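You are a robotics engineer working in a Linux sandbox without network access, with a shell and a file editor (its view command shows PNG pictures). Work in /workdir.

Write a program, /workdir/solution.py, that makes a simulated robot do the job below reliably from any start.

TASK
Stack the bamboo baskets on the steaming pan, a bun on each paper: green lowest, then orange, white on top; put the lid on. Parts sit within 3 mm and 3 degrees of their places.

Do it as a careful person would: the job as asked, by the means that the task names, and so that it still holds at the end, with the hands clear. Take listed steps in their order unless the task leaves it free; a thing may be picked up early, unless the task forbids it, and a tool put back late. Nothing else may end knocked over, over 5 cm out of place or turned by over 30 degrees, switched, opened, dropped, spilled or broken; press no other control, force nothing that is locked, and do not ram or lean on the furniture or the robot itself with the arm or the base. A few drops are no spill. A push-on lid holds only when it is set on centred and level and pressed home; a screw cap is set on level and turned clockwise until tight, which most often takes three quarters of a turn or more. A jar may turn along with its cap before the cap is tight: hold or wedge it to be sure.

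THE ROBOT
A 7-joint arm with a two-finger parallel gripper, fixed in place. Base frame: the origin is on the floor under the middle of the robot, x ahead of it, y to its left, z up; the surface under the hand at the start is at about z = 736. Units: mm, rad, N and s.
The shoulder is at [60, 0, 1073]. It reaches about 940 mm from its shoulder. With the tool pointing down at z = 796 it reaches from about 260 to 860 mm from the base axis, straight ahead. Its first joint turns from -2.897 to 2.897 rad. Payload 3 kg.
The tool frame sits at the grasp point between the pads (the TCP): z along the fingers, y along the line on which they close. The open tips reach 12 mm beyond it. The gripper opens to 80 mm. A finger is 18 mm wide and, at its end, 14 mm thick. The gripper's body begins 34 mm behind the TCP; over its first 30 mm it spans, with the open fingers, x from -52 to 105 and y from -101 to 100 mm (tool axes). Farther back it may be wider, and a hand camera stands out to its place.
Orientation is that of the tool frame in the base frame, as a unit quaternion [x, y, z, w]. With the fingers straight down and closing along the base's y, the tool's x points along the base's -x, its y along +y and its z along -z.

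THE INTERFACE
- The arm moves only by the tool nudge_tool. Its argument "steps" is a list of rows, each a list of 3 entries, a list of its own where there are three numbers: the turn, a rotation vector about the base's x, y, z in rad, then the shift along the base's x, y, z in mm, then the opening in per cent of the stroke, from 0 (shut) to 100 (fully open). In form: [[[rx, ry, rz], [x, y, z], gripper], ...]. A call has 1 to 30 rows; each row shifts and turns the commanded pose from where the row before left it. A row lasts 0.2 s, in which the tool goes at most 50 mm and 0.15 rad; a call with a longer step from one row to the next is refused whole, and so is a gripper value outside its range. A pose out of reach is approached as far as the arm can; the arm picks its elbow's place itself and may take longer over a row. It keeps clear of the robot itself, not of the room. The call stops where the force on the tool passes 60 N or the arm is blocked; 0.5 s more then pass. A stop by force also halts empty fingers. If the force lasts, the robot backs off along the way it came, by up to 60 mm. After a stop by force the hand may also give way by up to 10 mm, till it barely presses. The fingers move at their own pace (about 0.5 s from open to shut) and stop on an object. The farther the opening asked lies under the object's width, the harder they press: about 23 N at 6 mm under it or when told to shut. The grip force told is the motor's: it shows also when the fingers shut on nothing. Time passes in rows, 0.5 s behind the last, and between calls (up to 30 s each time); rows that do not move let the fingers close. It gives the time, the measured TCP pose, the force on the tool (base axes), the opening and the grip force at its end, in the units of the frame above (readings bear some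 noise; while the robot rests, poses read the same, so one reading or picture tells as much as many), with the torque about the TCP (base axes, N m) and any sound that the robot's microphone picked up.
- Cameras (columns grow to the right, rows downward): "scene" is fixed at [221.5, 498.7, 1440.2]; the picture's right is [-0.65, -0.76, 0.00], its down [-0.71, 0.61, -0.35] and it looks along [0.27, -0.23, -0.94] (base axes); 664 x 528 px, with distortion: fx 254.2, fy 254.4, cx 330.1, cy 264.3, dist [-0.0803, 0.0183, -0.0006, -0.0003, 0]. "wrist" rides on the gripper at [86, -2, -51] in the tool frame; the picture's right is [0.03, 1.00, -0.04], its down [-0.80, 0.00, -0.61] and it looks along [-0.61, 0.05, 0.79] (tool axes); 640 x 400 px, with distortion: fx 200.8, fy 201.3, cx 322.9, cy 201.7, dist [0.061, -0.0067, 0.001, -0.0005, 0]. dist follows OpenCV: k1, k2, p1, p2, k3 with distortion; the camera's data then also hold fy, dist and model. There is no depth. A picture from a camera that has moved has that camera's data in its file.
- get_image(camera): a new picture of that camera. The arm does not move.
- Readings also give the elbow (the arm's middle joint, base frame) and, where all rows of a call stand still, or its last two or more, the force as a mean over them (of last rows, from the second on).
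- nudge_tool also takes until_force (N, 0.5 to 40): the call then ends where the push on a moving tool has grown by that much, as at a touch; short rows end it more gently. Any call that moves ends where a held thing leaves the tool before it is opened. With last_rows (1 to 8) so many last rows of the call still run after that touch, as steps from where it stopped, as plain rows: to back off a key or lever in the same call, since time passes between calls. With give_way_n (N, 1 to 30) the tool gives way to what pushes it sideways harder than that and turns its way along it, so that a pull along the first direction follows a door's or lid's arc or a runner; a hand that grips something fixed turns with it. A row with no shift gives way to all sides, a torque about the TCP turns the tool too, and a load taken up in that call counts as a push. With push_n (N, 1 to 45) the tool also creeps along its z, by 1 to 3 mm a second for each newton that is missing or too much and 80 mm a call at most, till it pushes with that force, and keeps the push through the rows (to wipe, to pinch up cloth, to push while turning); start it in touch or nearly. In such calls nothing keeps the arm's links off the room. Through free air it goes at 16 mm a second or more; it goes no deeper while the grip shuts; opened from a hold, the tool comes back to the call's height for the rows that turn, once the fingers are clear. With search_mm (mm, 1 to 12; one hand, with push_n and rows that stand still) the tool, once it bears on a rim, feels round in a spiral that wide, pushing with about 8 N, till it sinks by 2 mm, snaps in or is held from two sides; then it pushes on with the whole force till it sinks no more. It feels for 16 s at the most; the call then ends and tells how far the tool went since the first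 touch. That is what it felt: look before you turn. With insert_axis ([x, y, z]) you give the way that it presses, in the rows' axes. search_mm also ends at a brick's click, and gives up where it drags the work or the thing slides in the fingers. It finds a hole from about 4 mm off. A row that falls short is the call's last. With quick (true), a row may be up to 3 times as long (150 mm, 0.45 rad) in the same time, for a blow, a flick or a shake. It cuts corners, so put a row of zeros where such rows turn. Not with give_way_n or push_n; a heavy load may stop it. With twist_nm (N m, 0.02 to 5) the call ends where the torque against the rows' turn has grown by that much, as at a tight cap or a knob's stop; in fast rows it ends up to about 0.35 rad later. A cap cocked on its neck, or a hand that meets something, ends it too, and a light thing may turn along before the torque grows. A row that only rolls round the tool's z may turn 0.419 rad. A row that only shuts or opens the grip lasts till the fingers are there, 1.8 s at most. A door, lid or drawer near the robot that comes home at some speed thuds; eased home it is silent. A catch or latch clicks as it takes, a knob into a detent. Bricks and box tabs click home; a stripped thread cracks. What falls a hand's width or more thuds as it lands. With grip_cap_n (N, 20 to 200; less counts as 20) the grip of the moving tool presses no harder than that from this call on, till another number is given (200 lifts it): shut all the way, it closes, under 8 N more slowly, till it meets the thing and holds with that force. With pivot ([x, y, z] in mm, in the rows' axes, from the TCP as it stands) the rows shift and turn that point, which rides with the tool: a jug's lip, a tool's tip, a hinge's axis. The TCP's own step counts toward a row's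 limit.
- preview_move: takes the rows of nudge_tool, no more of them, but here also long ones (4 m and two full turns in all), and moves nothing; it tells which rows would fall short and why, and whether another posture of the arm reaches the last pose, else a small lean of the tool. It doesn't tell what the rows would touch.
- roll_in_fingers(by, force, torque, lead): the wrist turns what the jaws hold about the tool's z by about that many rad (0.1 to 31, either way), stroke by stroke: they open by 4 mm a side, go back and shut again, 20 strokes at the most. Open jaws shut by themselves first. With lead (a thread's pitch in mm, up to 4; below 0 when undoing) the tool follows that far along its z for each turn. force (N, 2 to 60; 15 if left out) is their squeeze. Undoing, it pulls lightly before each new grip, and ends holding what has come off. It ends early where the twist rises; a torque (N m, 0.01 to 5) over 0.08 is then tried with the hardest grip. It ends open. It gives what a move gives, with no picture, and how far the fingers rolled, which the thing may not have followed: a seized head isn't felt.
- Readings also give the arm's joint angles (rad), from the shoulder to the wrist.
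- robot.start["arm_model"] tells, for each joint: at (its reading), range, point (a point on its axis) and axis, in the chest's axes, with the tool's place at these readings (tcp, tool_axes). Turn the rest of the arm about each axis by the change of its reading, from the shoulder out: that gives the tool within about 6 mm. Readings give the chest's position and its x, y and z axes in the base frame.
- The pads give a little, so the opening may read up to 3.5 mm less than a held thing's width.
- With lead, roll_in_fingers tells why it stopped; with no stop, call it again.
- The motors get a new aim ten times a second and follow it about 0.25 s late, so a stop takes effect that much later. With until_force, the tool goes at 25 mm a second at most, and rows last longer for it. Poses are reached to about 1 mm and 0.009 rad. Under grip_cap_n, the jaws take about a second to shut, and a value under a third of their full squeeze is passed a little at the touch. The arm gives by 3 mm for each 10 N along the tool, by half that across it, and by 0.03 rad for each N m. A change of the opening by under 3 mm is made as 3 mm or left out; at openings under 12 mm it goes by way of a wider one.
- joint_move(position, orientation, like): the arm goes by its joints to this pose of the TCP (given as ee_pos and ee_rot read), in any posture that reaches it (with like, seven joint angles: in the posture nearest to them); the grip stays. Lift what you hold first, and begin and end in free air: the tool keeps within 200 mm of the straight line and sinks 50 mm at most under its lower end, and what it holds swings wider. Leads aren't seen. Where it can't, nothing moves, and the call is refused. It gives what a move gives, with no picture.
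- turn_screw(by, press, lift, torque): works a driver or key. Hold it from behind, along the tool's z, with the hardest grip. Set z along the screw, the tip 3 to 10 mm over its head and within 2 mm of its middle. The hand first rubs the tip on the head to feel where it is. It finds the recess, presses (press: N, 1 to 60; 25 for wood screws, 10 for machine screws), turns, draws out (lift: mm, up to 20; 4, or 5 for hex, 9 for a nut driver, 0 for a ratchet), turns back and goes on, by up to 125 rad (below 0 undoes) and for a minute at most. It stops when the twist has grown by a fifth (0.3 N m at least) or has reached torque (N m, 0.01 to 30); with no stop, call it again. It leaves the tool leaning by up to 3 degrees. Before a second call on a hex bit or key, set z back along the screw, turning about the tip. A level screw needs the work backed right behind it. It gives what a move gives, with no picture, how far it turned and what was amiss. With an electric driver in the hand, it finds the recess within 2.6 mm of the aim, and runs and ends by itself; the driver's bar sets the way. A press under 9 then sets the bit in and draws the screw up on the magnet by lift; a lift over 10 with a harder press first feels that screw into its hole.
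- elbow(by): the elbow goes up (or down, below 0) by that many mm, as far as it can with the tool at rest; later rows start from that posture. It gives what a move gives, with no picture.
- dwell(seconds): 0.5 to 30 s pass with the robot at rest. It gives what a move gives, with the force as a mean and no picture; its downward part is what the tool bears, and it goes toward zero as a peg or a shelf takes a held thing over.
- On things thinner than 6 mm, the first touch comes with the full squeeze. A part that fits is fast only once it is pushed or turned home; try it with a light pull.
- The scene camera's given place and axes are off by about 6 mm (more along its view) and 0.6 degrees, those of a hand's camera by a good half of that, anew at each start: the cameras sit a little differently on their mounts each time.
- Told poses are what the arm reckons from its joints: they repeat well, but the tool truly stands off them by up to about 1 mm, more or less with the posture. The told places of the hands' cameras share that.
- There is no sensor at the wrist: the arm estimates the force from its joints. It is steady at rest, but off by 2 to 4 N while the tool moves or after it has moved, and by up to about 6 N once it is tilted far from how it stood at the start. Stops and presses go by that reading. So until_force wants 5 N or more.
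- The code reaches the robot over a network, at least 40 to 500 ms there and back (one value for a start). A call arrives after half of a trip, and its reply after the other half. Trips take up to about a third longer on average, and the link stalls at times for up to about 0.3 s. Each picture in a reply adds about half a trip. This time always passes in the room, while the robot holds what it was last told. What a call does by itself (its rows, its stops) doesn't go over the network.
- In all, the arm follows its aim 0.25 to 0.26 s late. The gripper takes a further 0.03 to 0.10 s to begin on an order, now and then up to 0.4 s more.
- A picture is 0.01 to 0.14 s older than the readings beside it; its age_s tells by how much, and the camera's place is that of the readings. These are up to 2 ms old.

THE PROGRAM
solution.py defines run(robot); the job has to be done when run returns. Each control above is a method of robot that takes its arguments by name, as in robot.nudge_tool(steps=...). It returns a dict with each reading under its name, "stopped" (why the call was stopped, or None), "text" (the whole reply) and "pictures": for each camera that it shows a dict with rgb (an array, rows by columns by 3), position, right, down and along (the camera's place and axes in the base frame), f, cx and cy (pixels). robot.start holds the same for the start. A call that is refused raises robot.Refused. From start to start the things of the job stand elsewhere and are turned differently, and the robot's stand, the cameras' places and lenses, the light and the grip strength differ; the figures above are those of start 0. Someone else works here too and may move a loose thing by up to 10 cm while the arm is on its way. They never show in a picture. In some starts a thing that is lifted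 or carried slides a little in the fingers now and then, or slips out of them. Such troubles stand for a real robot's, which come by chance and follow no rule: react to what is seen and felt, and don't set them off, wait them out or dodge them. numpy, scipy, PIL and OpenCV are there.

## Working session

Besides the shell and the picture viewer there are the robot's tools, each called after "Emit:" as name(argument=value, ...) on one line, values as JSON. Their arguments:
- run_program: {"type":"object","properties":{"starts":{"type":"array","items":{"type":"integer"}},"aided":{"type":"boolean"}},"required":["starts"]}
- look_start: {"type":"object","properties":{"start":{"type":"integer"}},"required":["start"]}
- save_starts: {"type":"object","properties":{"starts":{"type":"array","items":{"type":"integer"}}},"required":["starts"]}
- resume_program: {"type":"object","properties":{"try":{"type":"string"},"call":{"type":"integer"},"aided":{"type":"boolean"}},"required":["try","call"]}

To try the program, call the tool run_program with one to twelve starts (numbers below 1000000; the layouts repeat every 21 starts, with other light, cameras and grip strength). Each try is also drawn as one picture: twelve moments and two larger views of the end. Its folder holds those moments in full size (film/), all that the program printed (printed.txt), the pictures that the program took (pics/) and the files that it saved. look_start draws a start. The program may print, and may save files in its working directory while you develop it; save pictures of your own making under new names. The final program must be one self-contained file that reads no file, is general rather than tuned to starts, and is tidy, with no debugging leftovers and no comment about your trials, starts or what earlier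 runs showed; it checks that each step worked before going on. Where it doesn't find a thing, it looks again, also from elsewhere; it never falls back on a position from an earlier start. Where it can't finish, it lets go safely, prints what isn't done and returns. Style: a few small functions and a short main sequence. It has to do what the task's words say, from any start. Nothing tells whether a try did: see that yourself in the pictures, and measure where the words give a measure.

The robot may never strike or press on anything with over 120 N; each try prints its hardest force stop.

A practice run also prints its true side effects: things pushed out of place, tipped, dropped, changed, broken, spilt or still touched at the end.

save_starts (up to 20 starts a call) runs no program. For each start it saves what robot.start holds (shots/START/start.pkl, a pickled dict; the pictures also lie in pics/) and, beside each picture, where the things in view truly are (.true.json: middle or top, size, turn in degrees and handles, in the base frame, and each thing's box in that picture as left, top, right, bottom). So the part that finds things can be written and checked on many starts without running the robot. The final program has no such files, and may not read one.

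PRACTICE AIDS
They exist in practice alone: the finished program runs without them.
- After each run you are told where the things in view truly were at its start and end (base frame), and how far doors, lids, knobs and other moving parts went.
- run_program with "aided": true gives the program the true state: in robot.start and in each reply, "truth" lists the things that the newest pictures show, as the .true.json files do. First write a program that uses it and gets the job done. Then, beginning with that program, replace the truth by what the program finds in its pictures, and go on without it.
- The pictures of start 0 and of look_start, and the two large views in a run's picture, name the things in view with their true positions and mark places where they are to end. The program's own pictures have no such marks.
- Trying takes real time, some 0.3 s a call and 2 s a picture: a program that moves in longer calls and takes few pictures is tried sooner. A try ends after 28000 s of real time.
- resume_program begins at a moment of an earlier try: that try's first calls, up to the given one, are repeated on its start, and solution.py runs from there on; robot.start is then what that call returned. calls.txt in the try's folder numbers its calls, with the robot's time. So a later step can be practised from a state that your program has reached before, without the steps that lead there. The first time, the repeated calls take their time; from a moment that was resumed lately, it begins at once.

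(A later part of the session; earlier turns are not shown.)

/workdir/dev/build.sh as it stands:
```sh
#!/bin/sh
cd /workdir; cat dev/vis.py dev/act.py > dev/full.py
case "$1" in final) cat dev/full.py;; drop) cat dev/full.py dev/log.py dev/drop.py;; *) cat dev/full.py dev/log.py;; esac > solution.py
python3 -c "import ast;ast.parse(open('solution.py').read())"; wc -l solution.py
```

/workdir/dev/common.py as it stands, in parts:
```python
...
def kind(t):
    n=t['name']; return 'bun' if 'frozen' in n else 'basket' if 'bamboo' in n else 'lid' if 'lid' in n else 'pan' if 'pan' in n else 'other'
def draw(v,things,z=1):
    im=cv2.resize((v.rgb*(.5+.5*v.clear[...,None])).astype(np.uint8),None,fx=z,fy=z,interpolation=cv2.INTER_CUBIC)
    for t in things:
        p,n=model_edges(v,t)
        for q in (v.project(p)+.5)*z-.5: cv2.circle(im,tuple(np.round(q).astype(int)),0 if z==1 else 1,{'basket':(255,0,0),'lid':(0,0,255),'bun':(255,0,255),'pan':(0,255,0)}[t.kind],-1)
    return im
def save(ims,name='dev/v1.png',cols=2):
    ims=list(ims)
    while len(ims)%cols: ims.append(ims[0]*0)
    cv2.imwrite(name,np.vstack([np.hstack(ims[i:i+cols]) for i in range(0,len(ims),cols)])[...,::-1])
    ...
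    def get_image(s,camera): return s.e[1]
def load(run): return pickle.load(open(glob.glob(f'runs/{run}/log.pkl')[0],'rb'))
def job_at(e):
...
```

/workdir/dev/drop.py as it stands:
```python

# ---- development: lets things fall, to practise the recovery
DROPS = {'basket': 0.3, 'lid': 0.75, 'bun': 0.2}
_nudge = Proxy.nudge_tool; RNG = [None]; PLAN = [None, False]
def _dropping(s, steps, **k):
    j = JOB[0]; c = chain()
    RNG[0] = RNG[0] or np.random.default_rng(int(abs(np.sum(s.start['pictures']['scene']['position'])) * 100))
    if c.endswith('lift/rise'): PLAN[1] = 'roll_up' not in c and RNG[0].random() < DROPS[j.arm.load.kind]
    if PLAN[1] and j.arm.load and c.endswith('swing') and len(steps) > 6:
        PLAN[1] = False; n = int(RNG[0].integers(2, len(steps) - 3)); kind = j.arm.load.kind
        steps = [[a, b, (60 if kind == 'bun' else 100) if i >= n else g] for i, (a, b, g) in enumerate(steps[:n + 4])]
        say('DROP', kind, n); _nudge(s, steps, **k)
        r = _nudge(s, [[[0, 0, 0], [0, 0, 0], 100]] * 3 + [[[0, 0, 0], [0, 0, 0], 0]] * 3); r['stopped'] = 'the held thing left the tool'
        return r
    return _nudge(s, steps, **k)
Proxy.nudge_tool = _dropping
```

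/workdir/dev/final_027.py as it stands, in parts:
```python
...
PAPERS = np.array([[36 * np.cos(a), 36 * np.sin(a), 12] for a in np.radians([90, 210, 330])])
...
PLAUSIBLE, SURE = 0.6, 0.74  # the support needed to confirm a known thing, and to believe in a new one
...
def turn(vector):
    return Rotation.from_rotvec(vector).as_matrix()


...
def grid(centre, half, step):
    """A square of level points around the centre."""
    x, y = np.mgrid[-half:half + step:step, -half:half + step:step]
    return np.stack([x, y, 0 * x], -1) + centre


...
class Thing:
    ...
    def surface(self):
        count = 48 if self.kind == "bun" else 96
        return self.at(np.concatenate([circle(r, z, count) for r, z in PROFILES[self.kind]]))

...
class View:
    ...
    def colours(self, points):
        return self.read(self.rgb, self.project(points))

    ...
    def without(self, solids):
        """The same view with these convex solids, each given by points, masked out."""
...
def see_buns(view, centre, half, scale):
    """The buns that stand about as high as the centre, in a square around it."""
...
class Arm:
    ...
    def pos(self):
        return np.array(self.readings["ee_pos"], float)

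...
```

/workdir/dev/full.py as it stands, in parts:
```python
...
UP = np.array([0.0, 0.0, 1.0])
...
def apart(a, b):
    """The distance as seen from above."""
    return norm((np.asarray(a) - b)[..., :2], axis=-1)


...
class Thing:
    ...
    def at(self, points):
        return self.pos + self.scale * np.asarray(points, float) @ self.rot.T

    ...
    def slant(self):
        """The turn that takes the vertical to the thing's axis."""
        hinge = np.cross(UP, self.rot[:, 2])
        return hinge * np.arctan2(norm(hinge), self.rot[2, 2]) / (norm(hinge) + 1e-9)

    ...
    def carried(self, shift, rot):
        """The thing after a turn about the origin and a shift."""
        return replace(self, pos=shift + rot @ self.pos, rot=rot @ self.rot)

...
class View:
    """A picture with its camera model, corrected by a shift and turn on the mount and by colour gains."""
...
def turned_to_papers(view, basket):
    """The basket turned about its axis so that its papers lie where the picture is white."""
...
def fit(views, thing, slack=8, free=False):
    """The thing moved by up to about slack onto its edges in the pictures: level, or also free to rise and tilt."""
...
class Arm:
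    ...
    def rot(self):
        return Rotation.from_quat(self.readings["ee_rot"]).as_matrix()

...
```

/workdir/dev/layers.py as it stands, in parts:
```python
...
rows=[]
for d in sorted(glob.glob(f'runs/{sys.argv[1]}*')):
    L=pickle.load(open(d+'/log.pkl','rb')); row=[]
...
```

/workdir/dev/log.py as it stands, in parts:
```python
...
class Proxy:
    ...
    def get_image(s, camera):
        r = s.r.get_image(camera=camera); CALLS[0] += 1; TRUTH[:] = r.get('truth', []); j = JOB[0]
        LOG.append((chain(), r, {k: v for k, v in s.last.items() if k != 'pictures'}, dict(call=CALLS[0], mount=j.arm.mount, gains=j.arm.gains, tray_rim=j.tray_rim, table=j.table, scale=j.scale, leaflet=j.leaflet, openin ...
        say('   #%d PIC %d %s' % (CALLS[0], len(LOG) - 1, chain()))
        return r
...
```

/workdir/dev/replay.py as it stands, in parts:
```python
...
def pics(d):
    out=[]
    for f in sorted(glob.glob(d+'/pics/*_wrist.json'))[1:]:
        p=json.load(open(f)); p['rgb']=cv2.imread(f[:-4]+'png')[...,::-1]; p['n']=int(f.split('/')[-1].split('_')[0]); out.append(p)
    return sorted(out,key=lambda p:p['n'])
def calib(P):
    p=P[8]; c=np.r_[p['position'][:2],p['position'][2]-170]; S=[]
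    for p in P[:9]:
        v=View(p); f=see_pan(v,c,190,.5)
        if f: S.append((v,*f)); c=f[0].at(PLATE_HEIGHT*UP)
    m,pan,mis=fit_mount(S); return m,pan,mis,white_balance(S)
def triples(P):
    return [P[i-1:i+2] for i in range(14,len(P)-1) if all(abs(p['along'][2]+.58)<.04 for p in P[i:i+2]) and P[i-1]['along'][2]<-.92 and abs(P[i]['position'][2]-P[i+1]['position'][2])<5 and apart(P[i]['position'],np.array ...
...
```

```bash
cd /workdir && cat > dev/t60.py <<'E'
from replay import *
P=pics('runs/027_start112'); m,pan,mis,g=calib(P); ims=[]
t=Thing('basket',pan.at((58+88)*UP),pan.scale)
for p in P:
    if p['n'] in (244,250,260,268,279,285,296,303,305,314,326,328):
        v=View(p,m,g)
        if p['n']==244: t=fit([v],turned_to_papers(v,t),8)
        u=fit([v],t,5); print(p['n'],u.pos,'%.2f'%u.support,np.degrees(np.arctan2(u.rot[1,0],u.rot[0,0])))
    if p['n'] in (305,314,321,324,326,328): ims.append(draw(View(p,m,g),[t]))
save(ims)
E
python3 dev/t60.py; tail -32 runs/027_start112/calls.txt | tr '\n' ';'
```

```text
244 [ 570.38 -124.36  899.54] 0.97 24.982038260507036
250 [ 570.54 -124.69  899.54] 0.87 24.882538426447955
260 [ 570.12 -124.6   899.54] 0.65 25.337442473480486
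268 [ 570.6  -124.48  899.54] 0.86 24.893879048777766
279 [ 569.91 -124.9   899.54] 0.51 25.047905029314766
285 [ 570.28 -124.32  899.54] 0.86 24.94860715705441
296 [ 570.49 -124.44  899.54] 0.64 24.954403274444168
303 [ 570.5  -124.36  899.54] 0.84 24.992554445013845
305 [ 570.31 -124.48  899.54] 0.91 24.90306411154997
314 [ 570.17 -123.75  899.54] 0.66 24.909518496954917
326 [ 569.5  -127.91  899.54] 0.16 24.930402633482203
328 [ 567.89 -124.65  899.54] 0.13 24.954094855695015
250 643.2 s get_image;251 647.0 s nudge_tool;252 649.7 s nudge_tool;253 651.8 s nudge_tool;254 653.9 s nudge_tool;255 658.8 s nudge_tool;256 659.1 s get_image;257 662.2 s nudge_tool;258 662.5 s get_image;259 668.3 s nudge_tool;260 668.6 s get_image;261 673.3 s nudge_tool;262 673.6 s get_image;263 677.3 s nudge_tool;264 679.1 s nudge_tool;265 681.3 s nudge_tool;266 686.7 s nudge_tool;267 687.1 s get_image;268 690.2 s nudge_tool;269 692.3 s nudge_tool;270 695.0 s nudge_tool;271 696.5 s nudge_tool;272 697.7 s nudge_tool;273 698.1 s get_image;274 700.4 s nudge_tool;275 702.8 s nudge_tool;276 703.2 s get_image;277 707.3 s nudge_tool;278 707.7 s get_image;279 714.5 s nudge_tool;280 714.9 s get_image;281 717.2 s nudge_tool;
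```

View /workdir/dev/v1.png

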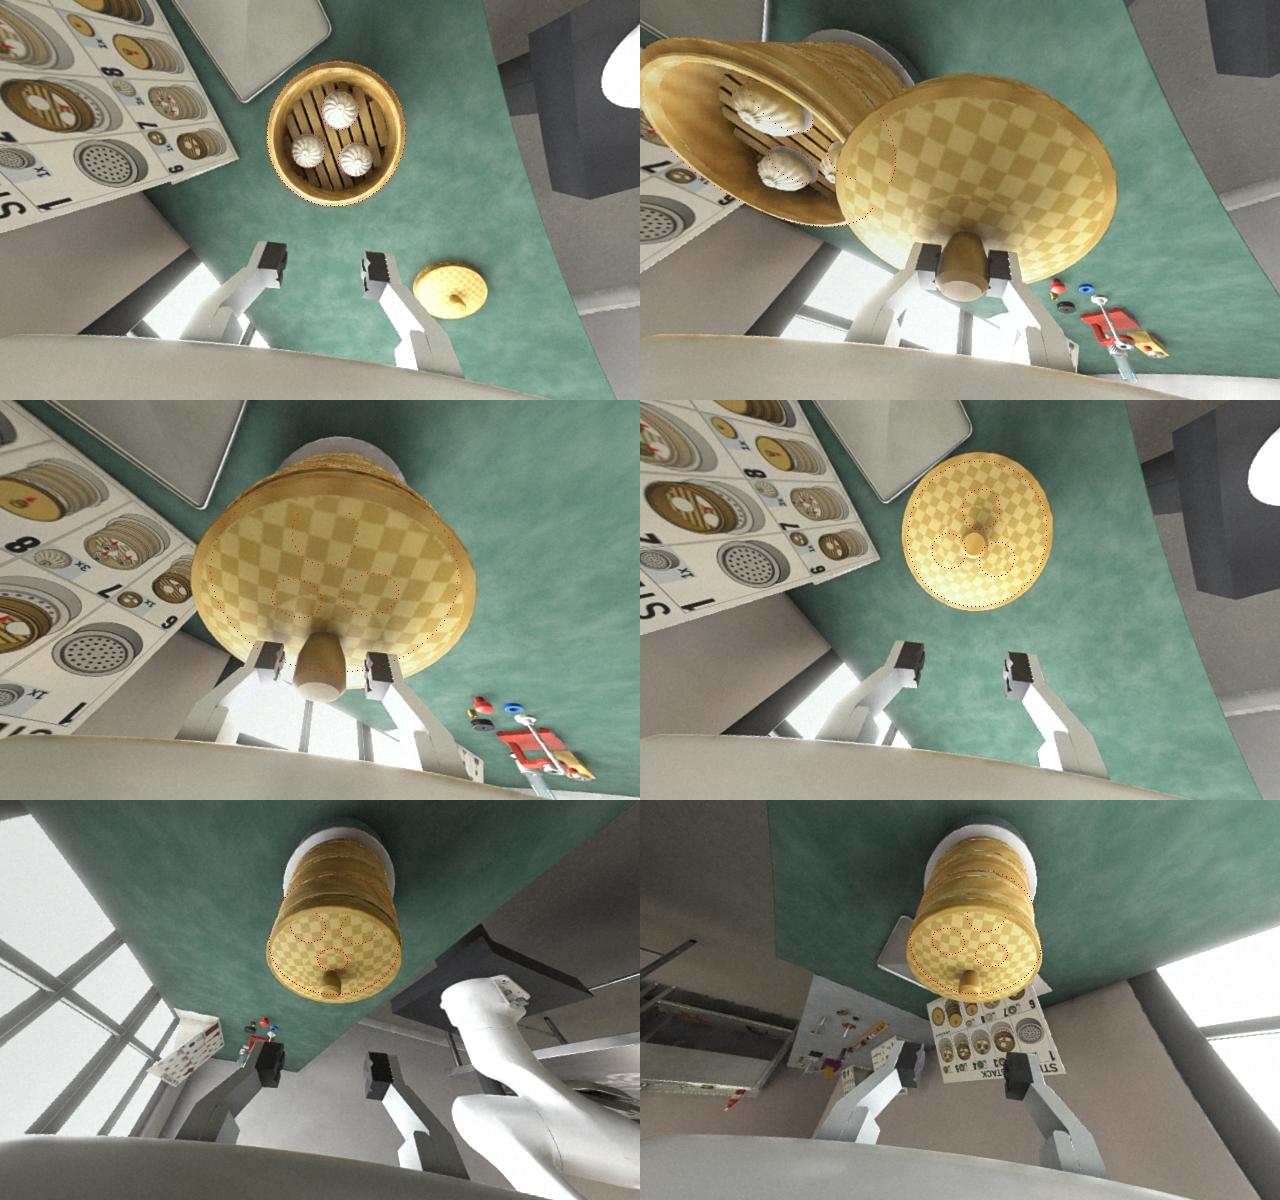

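```bash
cd /workdir && cat > dev/t61.py <<'E'
from replay import *
P=pics('runs/027_start112'); m,pan,mis,g=calib(P); D={p['n']:View(p,m,g) for p in P}
a,b=D[314],D[321]
def mask(v):
    v.clear[240:,235:420]=0; v.clear[330:]=0; return v
lid=fit([mask(b)],Thing('lid',pan.at(190*UP),pan.scale),8,free=True); print('after',lid.pos,np.degrees(lid.slant()),lid.support)
R=a.rot@b.rot.T; guess=lid.carried(a.pos-R@b.pos,R); h=fit([mask(a)],guess,10,free=True); back=h.carried(b.pos-R.T@a.pos,R.T)
print('as held before, carried to release pose',back.pos,np.degrees(back.slant()),h.support,'rel rot',np.degrees(Rotation.from_matrix(R).as_rotvec()))
E
python3 dev/t61.py; grep -n "hold.*lid" -A9 runs/028_start112/trace.txt | tail -12 | cut -c1-220;  grep -n "hold.*lid" runs/028_start112/trace.txt; grep -h "^hold.*lid" -A7 runs/026*/trace.txt | grep -E "set_down" | cut -c1-200 | sed 's/try_stacking.put.//'
```

```text
after [ 569.9  -125.76  946.19] [ 0.33 -0.31  0.  ] 0.9565217391304347
as held before, carried to release pose [ 569.65 -124.27  945.28] [ 0.78 -0.3   0.  ] 1.0 rel rot [-0.6   0.11 -0.09]
395-   #278 t720 try_stacking/aim_at_seat/travel/swing n23 [ 453.9   -6.6 1033.3] miss [-0.4  0.1  0.6] 0.009 F [-1.7  0.1 -2.4] w 25.8 34.1  
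396-   #279 PIC 85 try_stacking/aim_at_seat
397:hold (0.0s) lid [454.4  -7.1 983.3] sup 0.87 tilt 0.7 err [ 0.2  0.2 -0.1] ttilt 0 local [-0.  -0.5 50. ]
398-see_top (0.0s) basket [ 569.5 -123.5  899.6] sup 0.89 tilt 0.0 err [-0.5  1.5  0.6] ttilt 0 diff [-1.1  0.6]
399-   #280 t723 try_stacking/put/travel/swing n10 [ 570.2 -124.4 1020.6] miss [ 0.3 -0.1 -0.3] 0.005 F [-0.4  0.6 -1.1] w 25.8 33.5  
400-   #281 t725 try_stacking/put/set_down/lower n6 [ 569.8 -124.5 1006.2] miss [-0.1 -0.2  0.2] 0.003 F [-0.2 -0.2 -0.2] w 25.8 34.0  
401-   #282 t728 try_stacking/put/set_down/lower n9 [ 570.3 -123.7  997.2] miss [0.4 0.6 1.7] 0.004 F [-0.9 -0.2  5.3] w 25.8 33.6  
402-   #283 t729 try_stacking/put/set_down n3 [ 569.5 -124.4  997.3] miss [-0.4 -0.1 -0.9] 0.004 F [-1.  -0.4  3. ] w 25.8 33.8  
403-   #284 t731 try_stacking/put/set_down/let_go/grip n1 [ 569.5 -124.7  996.3] miss [ 0.  -0.3 -1. ] 0.012 F [-1.6 -0.1  0.8] w 45.8 0.0  
404-   #285 PIC 86 try_stacking/put/set_down/let_go
405-   #286 t733 try_stacking/put/set_down/let_go/rise n6 [ 569.5 -124.  1041.1] miss [ 0.   0.7 -0.2] 0.000 F [-1.2 -0.3 -0.7] w 45.8 0.0  
406-   #287 t736 try_stacking/on_top/look/travel/swing n8 [ 597.9  -75.2 1100.3] miss [ 0.1 -0.5  0.2] 0.008 F [-1.9 -0.3 -1.3] w 45.8 0.0  
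393:hold (0.0s) lid [466.9 347.6 742.4] sup 1.00 tilt 0.0 err [0.9 0.6 0. ] ttilt 0 local [-0.2 -0.1 50.2]
397:hold (0.0s) lid [454.4  -7.1 983.3] sup 0.87 tilt 0.7 err [ 0.2  0.2 -0.1] ttilt 0 local [-0.  -0.5 50. ]
   #280 t663 set_down/lower n6 [504.3 331.9 993.3] miss [ 0.5 -0.1 -0.2] 0.003 F [-0.1 -0.2 -1.4] w 23.8 27.2  
   #281 t665 set_down/lower n9 [503.5 332.3 983.9] miss [-0.3  0.3  0.9] 0.002 F [-0.5  0.5  1.9] w 23.8 27.1  
   #282 t666 set_down/let_go/grip n1 [503.4 332.2 983.7] miss [-0.1 -0.1 -0.2] 0.000 F [0.2 0.3 1. ] w 43.9 0.1  
   #283 PIC 83 set_down/let_go
   #284 t669 set_down/let_go/rise n6 [ 503.4  331.8 1028.2] miss [ 0.  -0.4 -0.5] 0.000 F [-0.5 -0.1  0.1] w 43.9 0.0  
   #288 t652 set_down/lower n6 [ 532.4 -348.3  963.5] miss [ 0.4 -0.3  0.4] 0.002 F [ 0.6  0.1 -2. ] w 22.5 38.2  
   #289 t654 set_down/lower n9 [ 531.7 -348.   953.3] miss [-0.3 -0.   0.7] 0.001 F [-0.4 -0.9  2.2] w 22.5 38.0  
   #290 t655 set_down/let_go/grip n1 [ 531.7 -348.1  952.3] miss [ 0.  -0.1 -1. ] 0.011 F [-0.2 -0.9 -0.4] w 42.4 0.0  
   #291 PIC 86 set_down/let_go
   #292 t658 set_down/let_go/rise n6 [ 531.4 -347.5  997.2] miss [-0.3  0.6 -0.1] 0.002 F [ 0.6 -0.3 -1.3] w 42.4 0.0  
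   #282 t675 set_down/lower n6 [512.2 298.7 971.8] miss [-0.   0.7 -0.3] 0.003 F [ 0.4  0.2 -1. ] w 23.0 35.7  
   #283 t678 set_down/lower n9 [512.4 298.1 962.7] miss [0.2 0.1 1.1] 0.004 F [ 0.1 -0.7  0.3] w 23.0 36.1  
   #284 t679 set_down/let_go/grip n1 [512.4 297.9 961.7] miss [ 0.  -0.2 -1. ] 0.007 F [ 0.4 -0.4  0.3] w 43.0 0.0  
   #285 PIC 83 set_down/let_go
   #286 t682 set_down/let_go/rise n6 [ 511.9  298.  1006.6] miss [-0.5  0.1 -0.1] 0.000 F [ 0.4 -0.2 -0.1] w 43.0 0.0  
   #306 t834 set_down/lower n6 [555.5 -85.5 984.6] miss [ 0.3  0.4 -0. ] 0.005 F [ 1.3 -0.1 -2. ] w 23.5 36.6  
   #307 t837 set_down/lower n9 [555.4 -85.9 975.5] miss [0.2 0.  1.4] 0.008 F [2.1 0.5 0.4] w 23.5 36.4  
   #308 t838 set_down/let_go/grip n1 [555.3 -86.1 974.4] miss [-0.1 -0.2 -1.1] 0.000 F [ 1.4  0.7 -1.5] w 43.5 0.0  
   #309 PIC 101 set_down/let_go
   #310 t841 set_down/let_go/rise n6 [ 554.9  -85.2 1019.6] miss [-0.4  0.9  0.2] 0.002 F [ 2.7  0.1 -1.6] w 43.5 0.1  
   #284 t588 set_down/lower n6 [483.3 456.2 998.5] miss [-0.3  0.1  0.3] 0.005 F [ 1.7 -1.2 -1.1] w 24.3 30.8  
   #285 t591 set_down/lower n9 [483.7 456.4 988.3] miss [0.1 0.3 0.6] 0.002 F [ 1.7 -1.7  3.7] w 24.3 30.4  
   #286 t592 set_down/let_go/grip n1 [483.7 456.3 987.4] miss [ 0.  -0.1 -0.9] 0.000 F [ 1.  -0.2  0.8] w 44.4 0.0  
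   #287 PIC 92 set_down/let_go
   #288 t594 set_down/let_go/rise n6 [ 484.   455.9 1033.4] miss [ 0.3 -0.4  1. ] 0.000 F [ 0.4 -1.7  0.1] w 44.4 0.1  
   #267 t640 set_down/lower n6 [522.5 389.2 976.3] miss [-0.1  0.5  0.3] 0.007 F [ 2.2 -0.3 -0.2] w 23.4 24.6  
   #268 t643 set_down/lower n9 [522.6 388.1 966.3] miss [ 0.  -0.6  0.8] 0.009 F [ 2.2 -0.4  3.1] w 23.4 25.2  
   #269 t644 set_down/let_go/grip n1 [522.6 388.4 965. ] miss [ 0.   0.3 -1.3] 0.000 F [2.1 0.1 0.7] w 43.5 0.1  
   #270 PIC 83 set_down/let_go
   #271 t647 set_down/let_go/rise n6 [ 522.6  388.8 1010.1] miss [0.  0.4 0.1] 0.003 F [ 1.6  0.1 -0.4] w 43.5 0.1  
   #270 t613 set_down/lower n6 [570.8 -68.8 980. ] miss [-0.2 -0.2 -0.3] 0.006 F [ 0.4 -0.1  0.1] w 24.0 25.7  
   #271 t616 set_down/lower n9 [571.1 -68.7 970.8] miss [ 0.1 -0.1  1. ] 0.011 F [-0.7 -1.9  2.7] w 24.0 25.4  
   #272 t617 set_down/let_go/grip n1 [571.1 -68.4 969.9] miss [ 0.   0.3 -0.9] 0.010 F [ 0.3 -1.9  1.6] w 44.2 0.1  
   #273 PIC 83 set_down/let_go
   #274 t619 set_down/let_go/rise n6 [ 571.2  -68.6 1014.4] miss [ 0.1 -0.2 -0.5] 0.000 F [ 1.2 -0.4  2. ] w 44.2 0.0  
   #327 t759 set_down/lower n6 [446.6  49.3 970.7] miss [ 0.4 -0.1  0.9] 0.008 F [ 0.4 -1.3  0.1] w 22.2 21.8  
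   #328 t762 set_down/lower n9 [445.8  49.7 960.5] miss [-0.4  0.3  1.2] 0.004 F [ 0.7 -0.3  0.1] w 22.2 22.0 stopped in row 9: the force on the tool changed by as much as was asked; 
   #329 t763 set_down/let_go/grip n1 [445.8  49.7 960.5] miss [0. 0. 0.] 0.000 F [ 0.8 -0.3 -0.4] w 42.1 0.1  
   #330 PIC 95 set_down/let_go
   #331 t765 set_down/let_go/rise n6 [ 446.2   49.9 1005.2] miss [ 0.4  0.2 -0.3] 0.000 F [ 1.   0.3 -1.3] w 42.1 0.0  
   #288 t654 set_down/lower n6 [595.9 284.8 992.6] miss [0.4 0.1 0.4] 0.004 F [3.3 1.  1.5] w 23.0 36.9  
   #289 t657 set_down/lower n9 [595.9 285.1 983.4] miss [0.4 0.4 1.7] 0.009 F [1.  2.1 5.6] w 23.0 37.2  
   #290 t658 set_down/let_go/grip n1 [595.9 285.  983.3] miss [ 0.  -0.1 -0.1] 0.003 F [2.3 2.5 0.9] w 42.8 0.1  
   #291 PIC 89 set_down/let_go
   #292 t661 set_down/let_go/rise n6 [ 595.5  284.7 1026.3] miss [-0.4 -0.3 -2. ] 0.009 F [ 3.9  2.1 -1. ] w 42.8 0.1  
   #268 t564 set_down/lower n6 [494.  466.8 988.6] miss [-0.2 -0.  -0.3] 0.004 F [ 0.7 -0.9 -2.2] w 23.8 34.1  
   #269 t566 set_down/lower n9 [494.1 467.  979.8] miss [-0.1  0.2  1.4] 0.006 F [ 0.5 -0.2  0.5] w 23.8 33.3  
   #270 t567 set_down/let_go/grip n1 [494.3 467.  978.9] miss [ 0.2  0.  -0.9] 0.003 F [ 0.7 -2.1 -1.6] w 43.7 0.1  
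   #271 PIC 83 set_down/let_go
   #272 t569 set_down/let_go/rise n6 [ 493.5  467.1 1023.4] miss [-0.8  0.1 -0.5] 0.003 F [ 1.7 -1.5 -3.1] w 43.7 0.0  
   #267 t710 set_down/lower n6 [543.3 393.2 965.7] miss [-0.   0.7  0.4] 0.009 F [-0.7  0.9  0.5] w 22.4 34.2  
   #268 t713 set_down/lower n9 [543.2 392.8 955.7] miss [-0.1  0.3  0.9] 0.008 F [-0.2  0.2  1.5] w 22.4 33.7  
   #269 t714 set_down/let_go/grip n1 [543.4 392.7 954.4] miss [ 0.2 -0.1 -1.3] 0.000 F [0.  0.3 0.8] w 42.4 0.0  
   #270 PIC 83 set_down/let_go
   #271 t717 set_down/let_go/rise n6 [543.3 392.5 999.5] miss [-0.1 -0.2  0.1] 0.000 F [-0.6  0.3 -0.4] w 42.4 0.1  
```

```bash
cd /workdir && cat > solution.py <<'E'
def run(robot):
    s = robot.start
    print({k: s.get(k) for k in ("t", "ee_pos", "ee_rot", "wrist_force", "wrist_torque", "width", "stopped")})
    for t in robot.get_image(camera="wrist")["truth"]:
        print(t["name"][:14], t["centre"], t["tilt"], end="; ")
E
```

```text
(no output)
```

Emit:
resume_program(try="027_start112", call=269, aided=true)

```text
start 112: the program ran to its end; ended at 693 s after 1 calls; force stops 0; side effects: steam lid is still touched; picture: runs/029_start112/film.png
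truly, at the start (base frame, mm): steaming pan middle [570.0, -125.0, 776.0], turned -96.0 degrees; small bamboo basket middle [580.0, 95.0, 769.0], turned -71.0 degrees; frozen green bun middle [540.0, -373.0, 762.0], turned 81.0 degrees; frozen green bun middle [629.0, -466.0, 762.0], turned 72.0 degrees; frozen green bun middle [685.0, -459.0, 762.0], turned 11.0 degrees; small bamboo basket middle [812.0, 257.0, 769.0], turned -5.0 degrees; frozen orange bun middle [696.0, -304.0, 762.0], turned -145.0 degrees; frozen orange bun middle [604.0, -336.0, 762.0], turned 150.0 degrees; frozen orange bun middle [545.0, -318.0, 762.0], turned 173.0 degrees; small bamboo basket middle [833.0, -38.0, 769.0], turned 7.0 degrees; frozen white bun middle [630.0, -391.0, 762.0], turned 138.0 degrees; frozen white bun middle [544.0, -478.0, 762.0], turned 101.0 degrees; frozen white bun middle [691.0, -359.0, 762.0], turned -166.0 degrees; woven basket lid middle [466.0, 347.0, 772.0], turned -109.0 degrees; soup bun tray middle [620.0, -390.0, 748.0], turned -84.0 degrees
truly, at the end (base frame, mm): steaming pan middle [570.0, -125.0, 776.0], turned -96.0 degrees; small bamboo basket middle [570.0, -125.0, 926.0], turned -95.0 degrees; small bamboo basket middle [570.0, -126.0, 831.0], turned -94.0 degrees; small bamboo basket middle [570.0, -125.0, 879.0], turned 25.0 degrees; woven basket lid middle [570.0, -126.0, 985.0], turned -154.0 degrees; soup bun tray middle [620.0, -390.0, 748.0], turned -84.0 degrees; steamer leaflet middle [869.0, -390.0, 872.0], turned -94.0 degrees
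{'t': 692.3, 'ee_pos': [570.2, -124.9, 1005.6], 'ee_rot': [-0.381, 0.924, 0.003, 0.005], 'wrist_force': [-1.3, 0.0, -1.3], 'wrist_torque': [-0.16, -0.27, -0.03], 'width': 25.8, 'stopped': None}
steaming pan [570.0, -125.0, 776.0] 0; small bamboo b [570.0, -125.0, 926.0] 0; frozen green b [610.0, -128.0, 834.0] 0; frozen green b [554.0, -90.0, 834.0] 0; frozen green b [548.0, -157.0, 834.0] 0; small bamboo b [570.0, -126.0, 831.0] 0; frozen orange  [608.0, -128.0, 882.0] 0; frozen orange  [548.0, -156.0, 882.0] 0; frozen orange  [554.0, -90.0, 882.0] 0; small bamboo b [570.0, -125.0, 879.0] 0; frozen white b [608.0, -128.0, 929.0] 0; frozen white b [554.0, -90.0, 929.0] 0; frozen white b [549.0, -156.0, 929.0] 0; woven basket l [570.0, -126.0, 985.0] 0; soup bun tray [620.0, -390.0, 748.0] 0; steamer leafle [869.0, -390.0, 872.0] 0;
```

Emit:
resume_program(try="027_start112", call=270, aided=true)

```text
start 112: the program ran to its end; ended at 696 s after 1 calls; force stops 0; side effects: steam lid is still touched; picture: runs/030_start112/film.png
truly, at the start (base frame, mm): steaming pan middle [570.0, -125.0, 776.0], turned -96.0 degrees; small bamboo basket middle [580.0, 95.0, 769.0], turned -71.0 degrees; frozen green bun middle [540.0, -373.0, 762.0], turned 81.0 degrees; frozen green bun middle [629.0, -466.0, 762.0], turned 72.0 degrees; frozen green bun middle [685.0, -459.0, 762.0], turned 11.0 degrees; small bamboo basket middle [812.0, 257.0, 769.0], turned -5.0 degrees; frozen orange bun middle [696.0, -304.0, 762.0], turned -145.0 degrees; frozen orange bun middle [604.0, -336.0, 762.0], turned 150.0 degrees; frozen orange bun middle [545.0, -318.0, 762.0], turned 173.0 degrees; small bamboo basket middle [833.0, -38.0, 769.0], turned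 7.0 degrees; frozen white bun middle [630.0, -391.0, 762.0], turned 138.0 degrees; frozen white bun middle [544.0, -478.0, 762.0], turned 101.0 degrees; frozen white bun middle [691.0, -359.0, 762.0], turned -166.0 degrees; woven basket lid middle [466.0, 347.0, 772.0], turned -109.0 degrees; soup bun tray middle [620.0, -390.0, 748.0], turned -84.0 degrees
truly, at the end (base frame, mm): steaming pan middle [570.0, -125.0, 776.0], turned -96.0 degrees; small bamboo basket middle [569.0, -128.0, 926.0], turned -94.0 degrees; small bamboo basket middle [569.0, -126.0, 831.0], turned -95.0 degrees; small bamboo basket middle [569.0, -127.0, 879.0], turned 26.0 degrees; woven basket lid middle [569.0, -126.0, 979.0], turned -145.0 degrees; soup bun tray middle [620.0, -390.0, 748.0], turned -84.0 degrees; steamer leaflet middle [869.0, -390.0, 872.0], turned -94.0 degrees
{'t': 695.0, 'ee_pos': [570.0, -124.0, 995.1], 'ee_rot': [-0.382, 0.924, 0.007, 0.002], 'wrist_force': [-1.3, -0.1, 0.2], 'wrist_torque': [0.13, -0.17, -0.04], 'width': 25.4, 'stopped': None}
steaming pan [570.0, -125.0, 776.0] 0; small bamboo b [569.0, -128.0, 926.0] 0; small bamboo b [569.0, -126.0, 831.0] 0; small bamboo b [569.0, -127.0, 879.0] 0; frozen white b [552.0, -89.0, 929.0] 0; woven basket l [569.0, -126.0, 979.0] 2; soup bun tray [620.0, -390.0, 748.0] 0; steamer leafle [869.0, -390.0, 872.0] 0;
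```

Emit:
resume_program(try="027_start112", call=271, aided=true)

```text
start 112: the program ran to its end; ended at 697 s after 1 calls; force stops 0; side effects: steam lid is still touched; picture: runs/031_start112/film.png
truly, at the start (base frame, mm): steaming pan middle [570.0, -125.0, 776.0], turned -96.0 degrees; small bamboo basket middle [580.0, 95.0, 769.0], turned -71.0 degrees; frozen green bun middle [540.0, -373.0, 762.0], turned 81.0 degrees; frozen green bun middle [629.0, -466.0, 762.0], turned 72.0 degrees; frozen green bun middle [685.0, -459.0, 762.0], turned 11.0 degrees; small bamboo basket middle [812.0, 257.0, 769.0], turned -5.0 degrees; frozen orange bun middle [696.0, -304.0, 762.0], turned -145.0 degrees; frozen orange bun middle [604.0, -336.0, 762.0], turned 150.0 degrees; frozen orange bun middle [545.0, -318.0, 762.0], turned 173.0 degrees; small bamboo basket middle [833.0, -38.0, 769.0], turned 7.0 degrees; frozen white bun middle [630.0, -391.0, 762.0], turned 138.0 degrees; frozen white bun middle [544.0, -478.0, 762.0], turned 101.0 degrees; frozen white bun middle [691.0, -359.0, 762.0], turned -166.0 degrees; woven basket lid middle [466.0, 347.0, 772.0], turned -109.0 degrees; soup bun tray middle [620.0, -390.0, 748.0], turned -84.0 degrees
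truly, at the end (base frame, mm): steaming pan middle [570.0, -125.0, 776.0], turned -96.0 degrees; small bamboo basket middle [569.0, -128.0, 926.0], turned -94.0 degrees; small bamboo basket middle [569.0, -126.0, 831.0], turned -95.0 degrees; small bamboo basket middle [569.0, -127.0, 879.0], turned 26.0 degrees; woven basket lid middle [569.0, -126.0, 980.0], turned -145.0 degrees; soup bun tray middle [620.0, -390.0, 748.0], turned -84.0 degrees; steamer leaflet middle [869.0, -390.0, 872.0], turned -94.0 degrees
{'t': 696.5, 'ee_pos': [569.9, -124.1, 995.9], 'ee_rot': [-0.382, 0.924, 0.004, 0.006], 'wrist_force': [-0.7, 0.7, -0.9], 'wrist_torque': [-0.07, -0.2, -0.02], 'width': 25.4, 'stopped': None}
steaming pan [570.0, -125.0, 776.0] 0; small bamboo b [569.0, -128.0, 926.0] 0; small bamboo b [569.0, -126.0, 831.0] 0; small bamboo b [569.0, -127.0, 879.0] 0; frozen white b [552.0, -89.0, 929.0] 0; woven basket l [569.0, -126.0, 980.0] 2; soup bun tray [620.0, -390.0, 748.0] 0; steamer leafle [869.0, -390.0, 872.0] 0;
```

Emit:
resume_program(try="027_start112", call=272, aided=true)

```text
start 112: the program ran to its end; ended at 698 s after 1 calls; force stops 0; side effects: the hand isn't clear of steam lid; picture: runs/032_start112/film.png
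truly, at the start (base frame, mm): steaming pan middle [570.0, -125.0, 776.0], turned -96.0 degrees; small bamboo basket middle [580.0, 95.0, 769.0], turned -71.0 degrees; frozen green bun middle [540.0, -373.0, 762.0], turned 81.0 degrees; frozen green bun middle [629.0, -466.0, 762.0], turned 72.0 degrees; frozen green bun middle [685.0, -459.0, 762.0], turned 11.0 degrees; small bamboo basket middle [812.0, 257.0, 769.0], turned -5.0 degrees; frozen orange bun middle [696.0, -304.0, 762.0], turned -145.0 degrees; frozen orange bun middle [604.0, -336.0, 762.0], turned 150.0 degrees; frozen orange bun middle [545.0, -318.0, 762.0], turned 173.0 degrees; small bamboo basket middle [833.0, -38.0, 769.0], turned 7.0 degrees; frozen white bun middle [630.0, -391.0, 762.0], turned 138.0 degrees; frozen white bun middle [544.0, -478.0, 762.0], turned 101.0 degrees; frozen white bun middle [691.0, -359.0, 762.0], turned -166.0 degrees; woven basket lid middle [466.0, 347.0, 772.0], turned -109.0 degrees; soup bun tray middle [620.0, -390.0, 748.0], turned -84.0 degrees
truly, at the end (base frame, mm): steaming pan middle [570.0, -125.0, 776.0], turned -96.0 degrees; small bamboo basket middle [569.0, -128.0, 926.0], turned -94.0 degrees; small bamboo basket middle [569.0, -126.0, 831.0], turned -95.0 degrees; small bamboo basket middle [569.0, -127.0, 879.0], turned 26.0 degrees; woven basket lid middle [570.0, -127.0, 976.0], turned -145.0 degrees; soup bun tray middle [620.0, -390.0, 748.0], turned -84.0 degrees; steamer leaflet middle [869.0, -390.0, 872.0], turned -94.0 degrees
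{'t': 697.7, 'ee_pos': [569.9, -124.5, 995.9], 'ee_rot': [-0.382, 0.924, 0.004, 0.006], 'wrist_force': [-0.9, 0.3, -0.1], 'wrist_torque': [-0.06, -0.16, 0.02], 'width': 45.6, 'stopped': None}
steaming pan [570.0, -125.0, 776.0] 0; small bamboo b [569.0, -128.0, 926.0] 0; small bamboo b [569.0, -126.0, 831.0] 0; small bamboo b [569.0, -127.0, 879.0] 0; frozen white b [552.0, -89.0, 929.0] 0; woven basket l [570.0, -127.0, 976.0] 0; soup bun tray [620.0, -390.0, 748.0] 0; steamer leafle [869.0, -390.0, 872.0] 0;
```

```bash
cd /workdir && cp dev/final_027.py solution.py
```

```text
(no output)
```

```bash
cd /workdir && cat > dev/t62.py <<'E'
from common import *
import os
N={'basket':0,'lid':0}
for d in sorted(glob.glob('runs/0*')):
    if not os.path.exists(d+'/log.pkl') or d<'runs/010': continue
    try: L=pickle.load(open(d+'/log.pkl','rb'))
    except Exception: continue
    for i,e in enumerate(L[:-1]):
        if not isinstance(e[0],str) or 'aim_at' not in e[0] or 'aim_at' in L[i+1][0] or 'truth' not in e[1] or not e[3]['load']: continue
        k=e[3]['load']['kind']; p=e[3]['stack'][0]['pos']
        if len(e[3]['stack'])<2: continue
        N[k]+=1
        A=[x for q in L[max(i-4,0):i+1][::-1] for x in q[1]['truth'] if apart(x['centre'],p)<60 and x['centre'][2]<e[3]['stack'][-1]['pos'][2]+40]
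        B=[x for q in L[i+1:i+4] for x in q[1]['truth']]; done=[]; out=[]
        for a in A:
            if any(a['name']==b['name'] and norm(np.subtract(a['centre'],b['centre']))<20 for b in done): continue
            done.append(a); b=next((b for b in B if b['name']==a['name'] and norm(np.subtract(a['centre'],b['centre']))<15),None)
            if b and norm(np.subtract(a['centre'],b['centre']))>1.9: out.append((kind(a),np.subtract(b['centre'],a['centre']).astype(int).tolist()))
        if out: print(d,i,k,out)
print(N)
E
python3 dev/t62.py
```

```text
runs/014_start15 39 basket [('basket', [2, 1, 0])]
runs/017_start47 49 basket [('pan', [-7, 2, 0]), ('bun', [-7, 2, 0]), ('bun', [-8, 2, 0]), ('bun', [-8, 1, 0]), ('basket', [-7, 2, 0])]
runs/021_start64 70 basket [('basket', [2, -1, 0])]
runs/021_start65 46 basket [('pan', [-4, 6, 0]), ('bun', [-4, 6, 0]), ('bun', [-4, 6, 0]), ('bun', [-5, 6, 0]), ('basket', [-4, 6, 0])]
runs/024_start79 90 lid [('basket', [0, 2, 0])]
runs/025_start90 56 basket [('basket', [0, -2, 0])]
{'basket': 130, 'lid': 46}
```

```bash
cd /workdir && dev/build.sh final && cmp solution.py dev/final_027.py && cmp solution.py runs/027_start111/solution.py && echo same && cat > dev/check.py <<'E'
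from replay import *
rows=[]
for d in sorted(glob.glob(f'runs/{sys.argv[1]}*')):
    P=pics(d); m,pan,mis,g=calib(P); row=[]; txt=[]
    for k in range(3):
        z=pan.at((58+44*k+12)*UP)[2]+170; best=None
        C=[p for p in P[16:] if abs(p['position'][2]-z)<12 and p['along'][2]<-.925 and apart(p['position'],pan.pos)<125]
        for p in C[::-1]:
            v=View(p,m,g); c=np.r_[v.pos[:2],pan.at((58+44*k)*UP)[2]]
            B=[b for b in see_buns(v,c+12*pan.scale*UP,70,pan.scale) if apart(b.pos,c)<60 and b.support>SURE]
            if len(B)==3: best=v,B; break
        if not best: row.append(np.zeros((190,190,3),np.uint8)); txt.append('?'); continue
        c[:2]=np.mean([b.pos for b in B],0)[:2]; a=np.arctan2(*(B[0].pos-c)[1::-1])-np.pi/2
        b=fit([v.without([x.surface() for x in B])],Thing('basket',c,pan.scale,turn(a*UP)),6)
        txt.append(' '.join('%s%.1f'%(x.colour[0],apart(b.at(PAPERS),x.pos).min()) for x in B))
        row.append(v.colours(grid(b.at(20*UP),95,1.0)).astype(np.uint8)[:190,:190].copy())
    print(d[5:],' | '.join(txt),'checks',len(triples(P)))
    row=np.hstack(row); cv2.putText(row,d.split('start')[1],(2,14),0,.5,(255,0,0),2); rows.append(row)
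if len(rows)%2: rows.append(rows[0]*0)
cv2.imwrite('dev/v1.png',np.vstack([np.hstack(rows[i:i+2]) for i in range(0,len(rows),2)])[...,::-1])
E
python3 dev/check.py 027
```

```text
1147 solution.py
same
027_start111 g1.2 g0.9 g0.3 | o0.5 o0.2 o0.4 | w0.6 w0.8 w0.6 checks 0
027_start112 g0.9 g0.7 g0.6 | o0.5 o0.8 o0.1 | w0.7 w0.3 w0.6 checks 4
027_start113 g0.5 g0.5 g0.8 | o0.9 o0.5 o0.1 | w1.3 w0.4 w0.5 checks 5
027_start114 g0.6 g0.5 g0.8 | o1.2 o0.9 o0.6 | w0.7 w0.3 w0.6 checks 0
027_start115 g0.5 g0.4 g0.6 | o0.8 o0.3 o1.0 | w0.7 w0.7 w1.0 checks 0
027_start116 g1.4 g0.4 g0.9 | o0.7 o0.9 o0.6 | w1.3 w1.0 w1.0 checks 5
027_start117 g0.4 g1.1 g1.4 | o0.8 o1.1 o0.8 | w0.3 w1.1 w1.2 checks 4
027_start118 g0.6 g0.4 g0.4 | o0.5 o0.1 o0.7 | w0.4 w0.6 w0.6 checks 4
027_start119 g0.5 g0.5 g1.1 | o0.3 o0.4 o1.1 | w0.5 w0.7 w0.8 checks 0
027_start120 g0.6 g0.5 g0.4 | o0.2 o0.2 o0.8 | w0.0 w0.8 w0.3 checks 0
```

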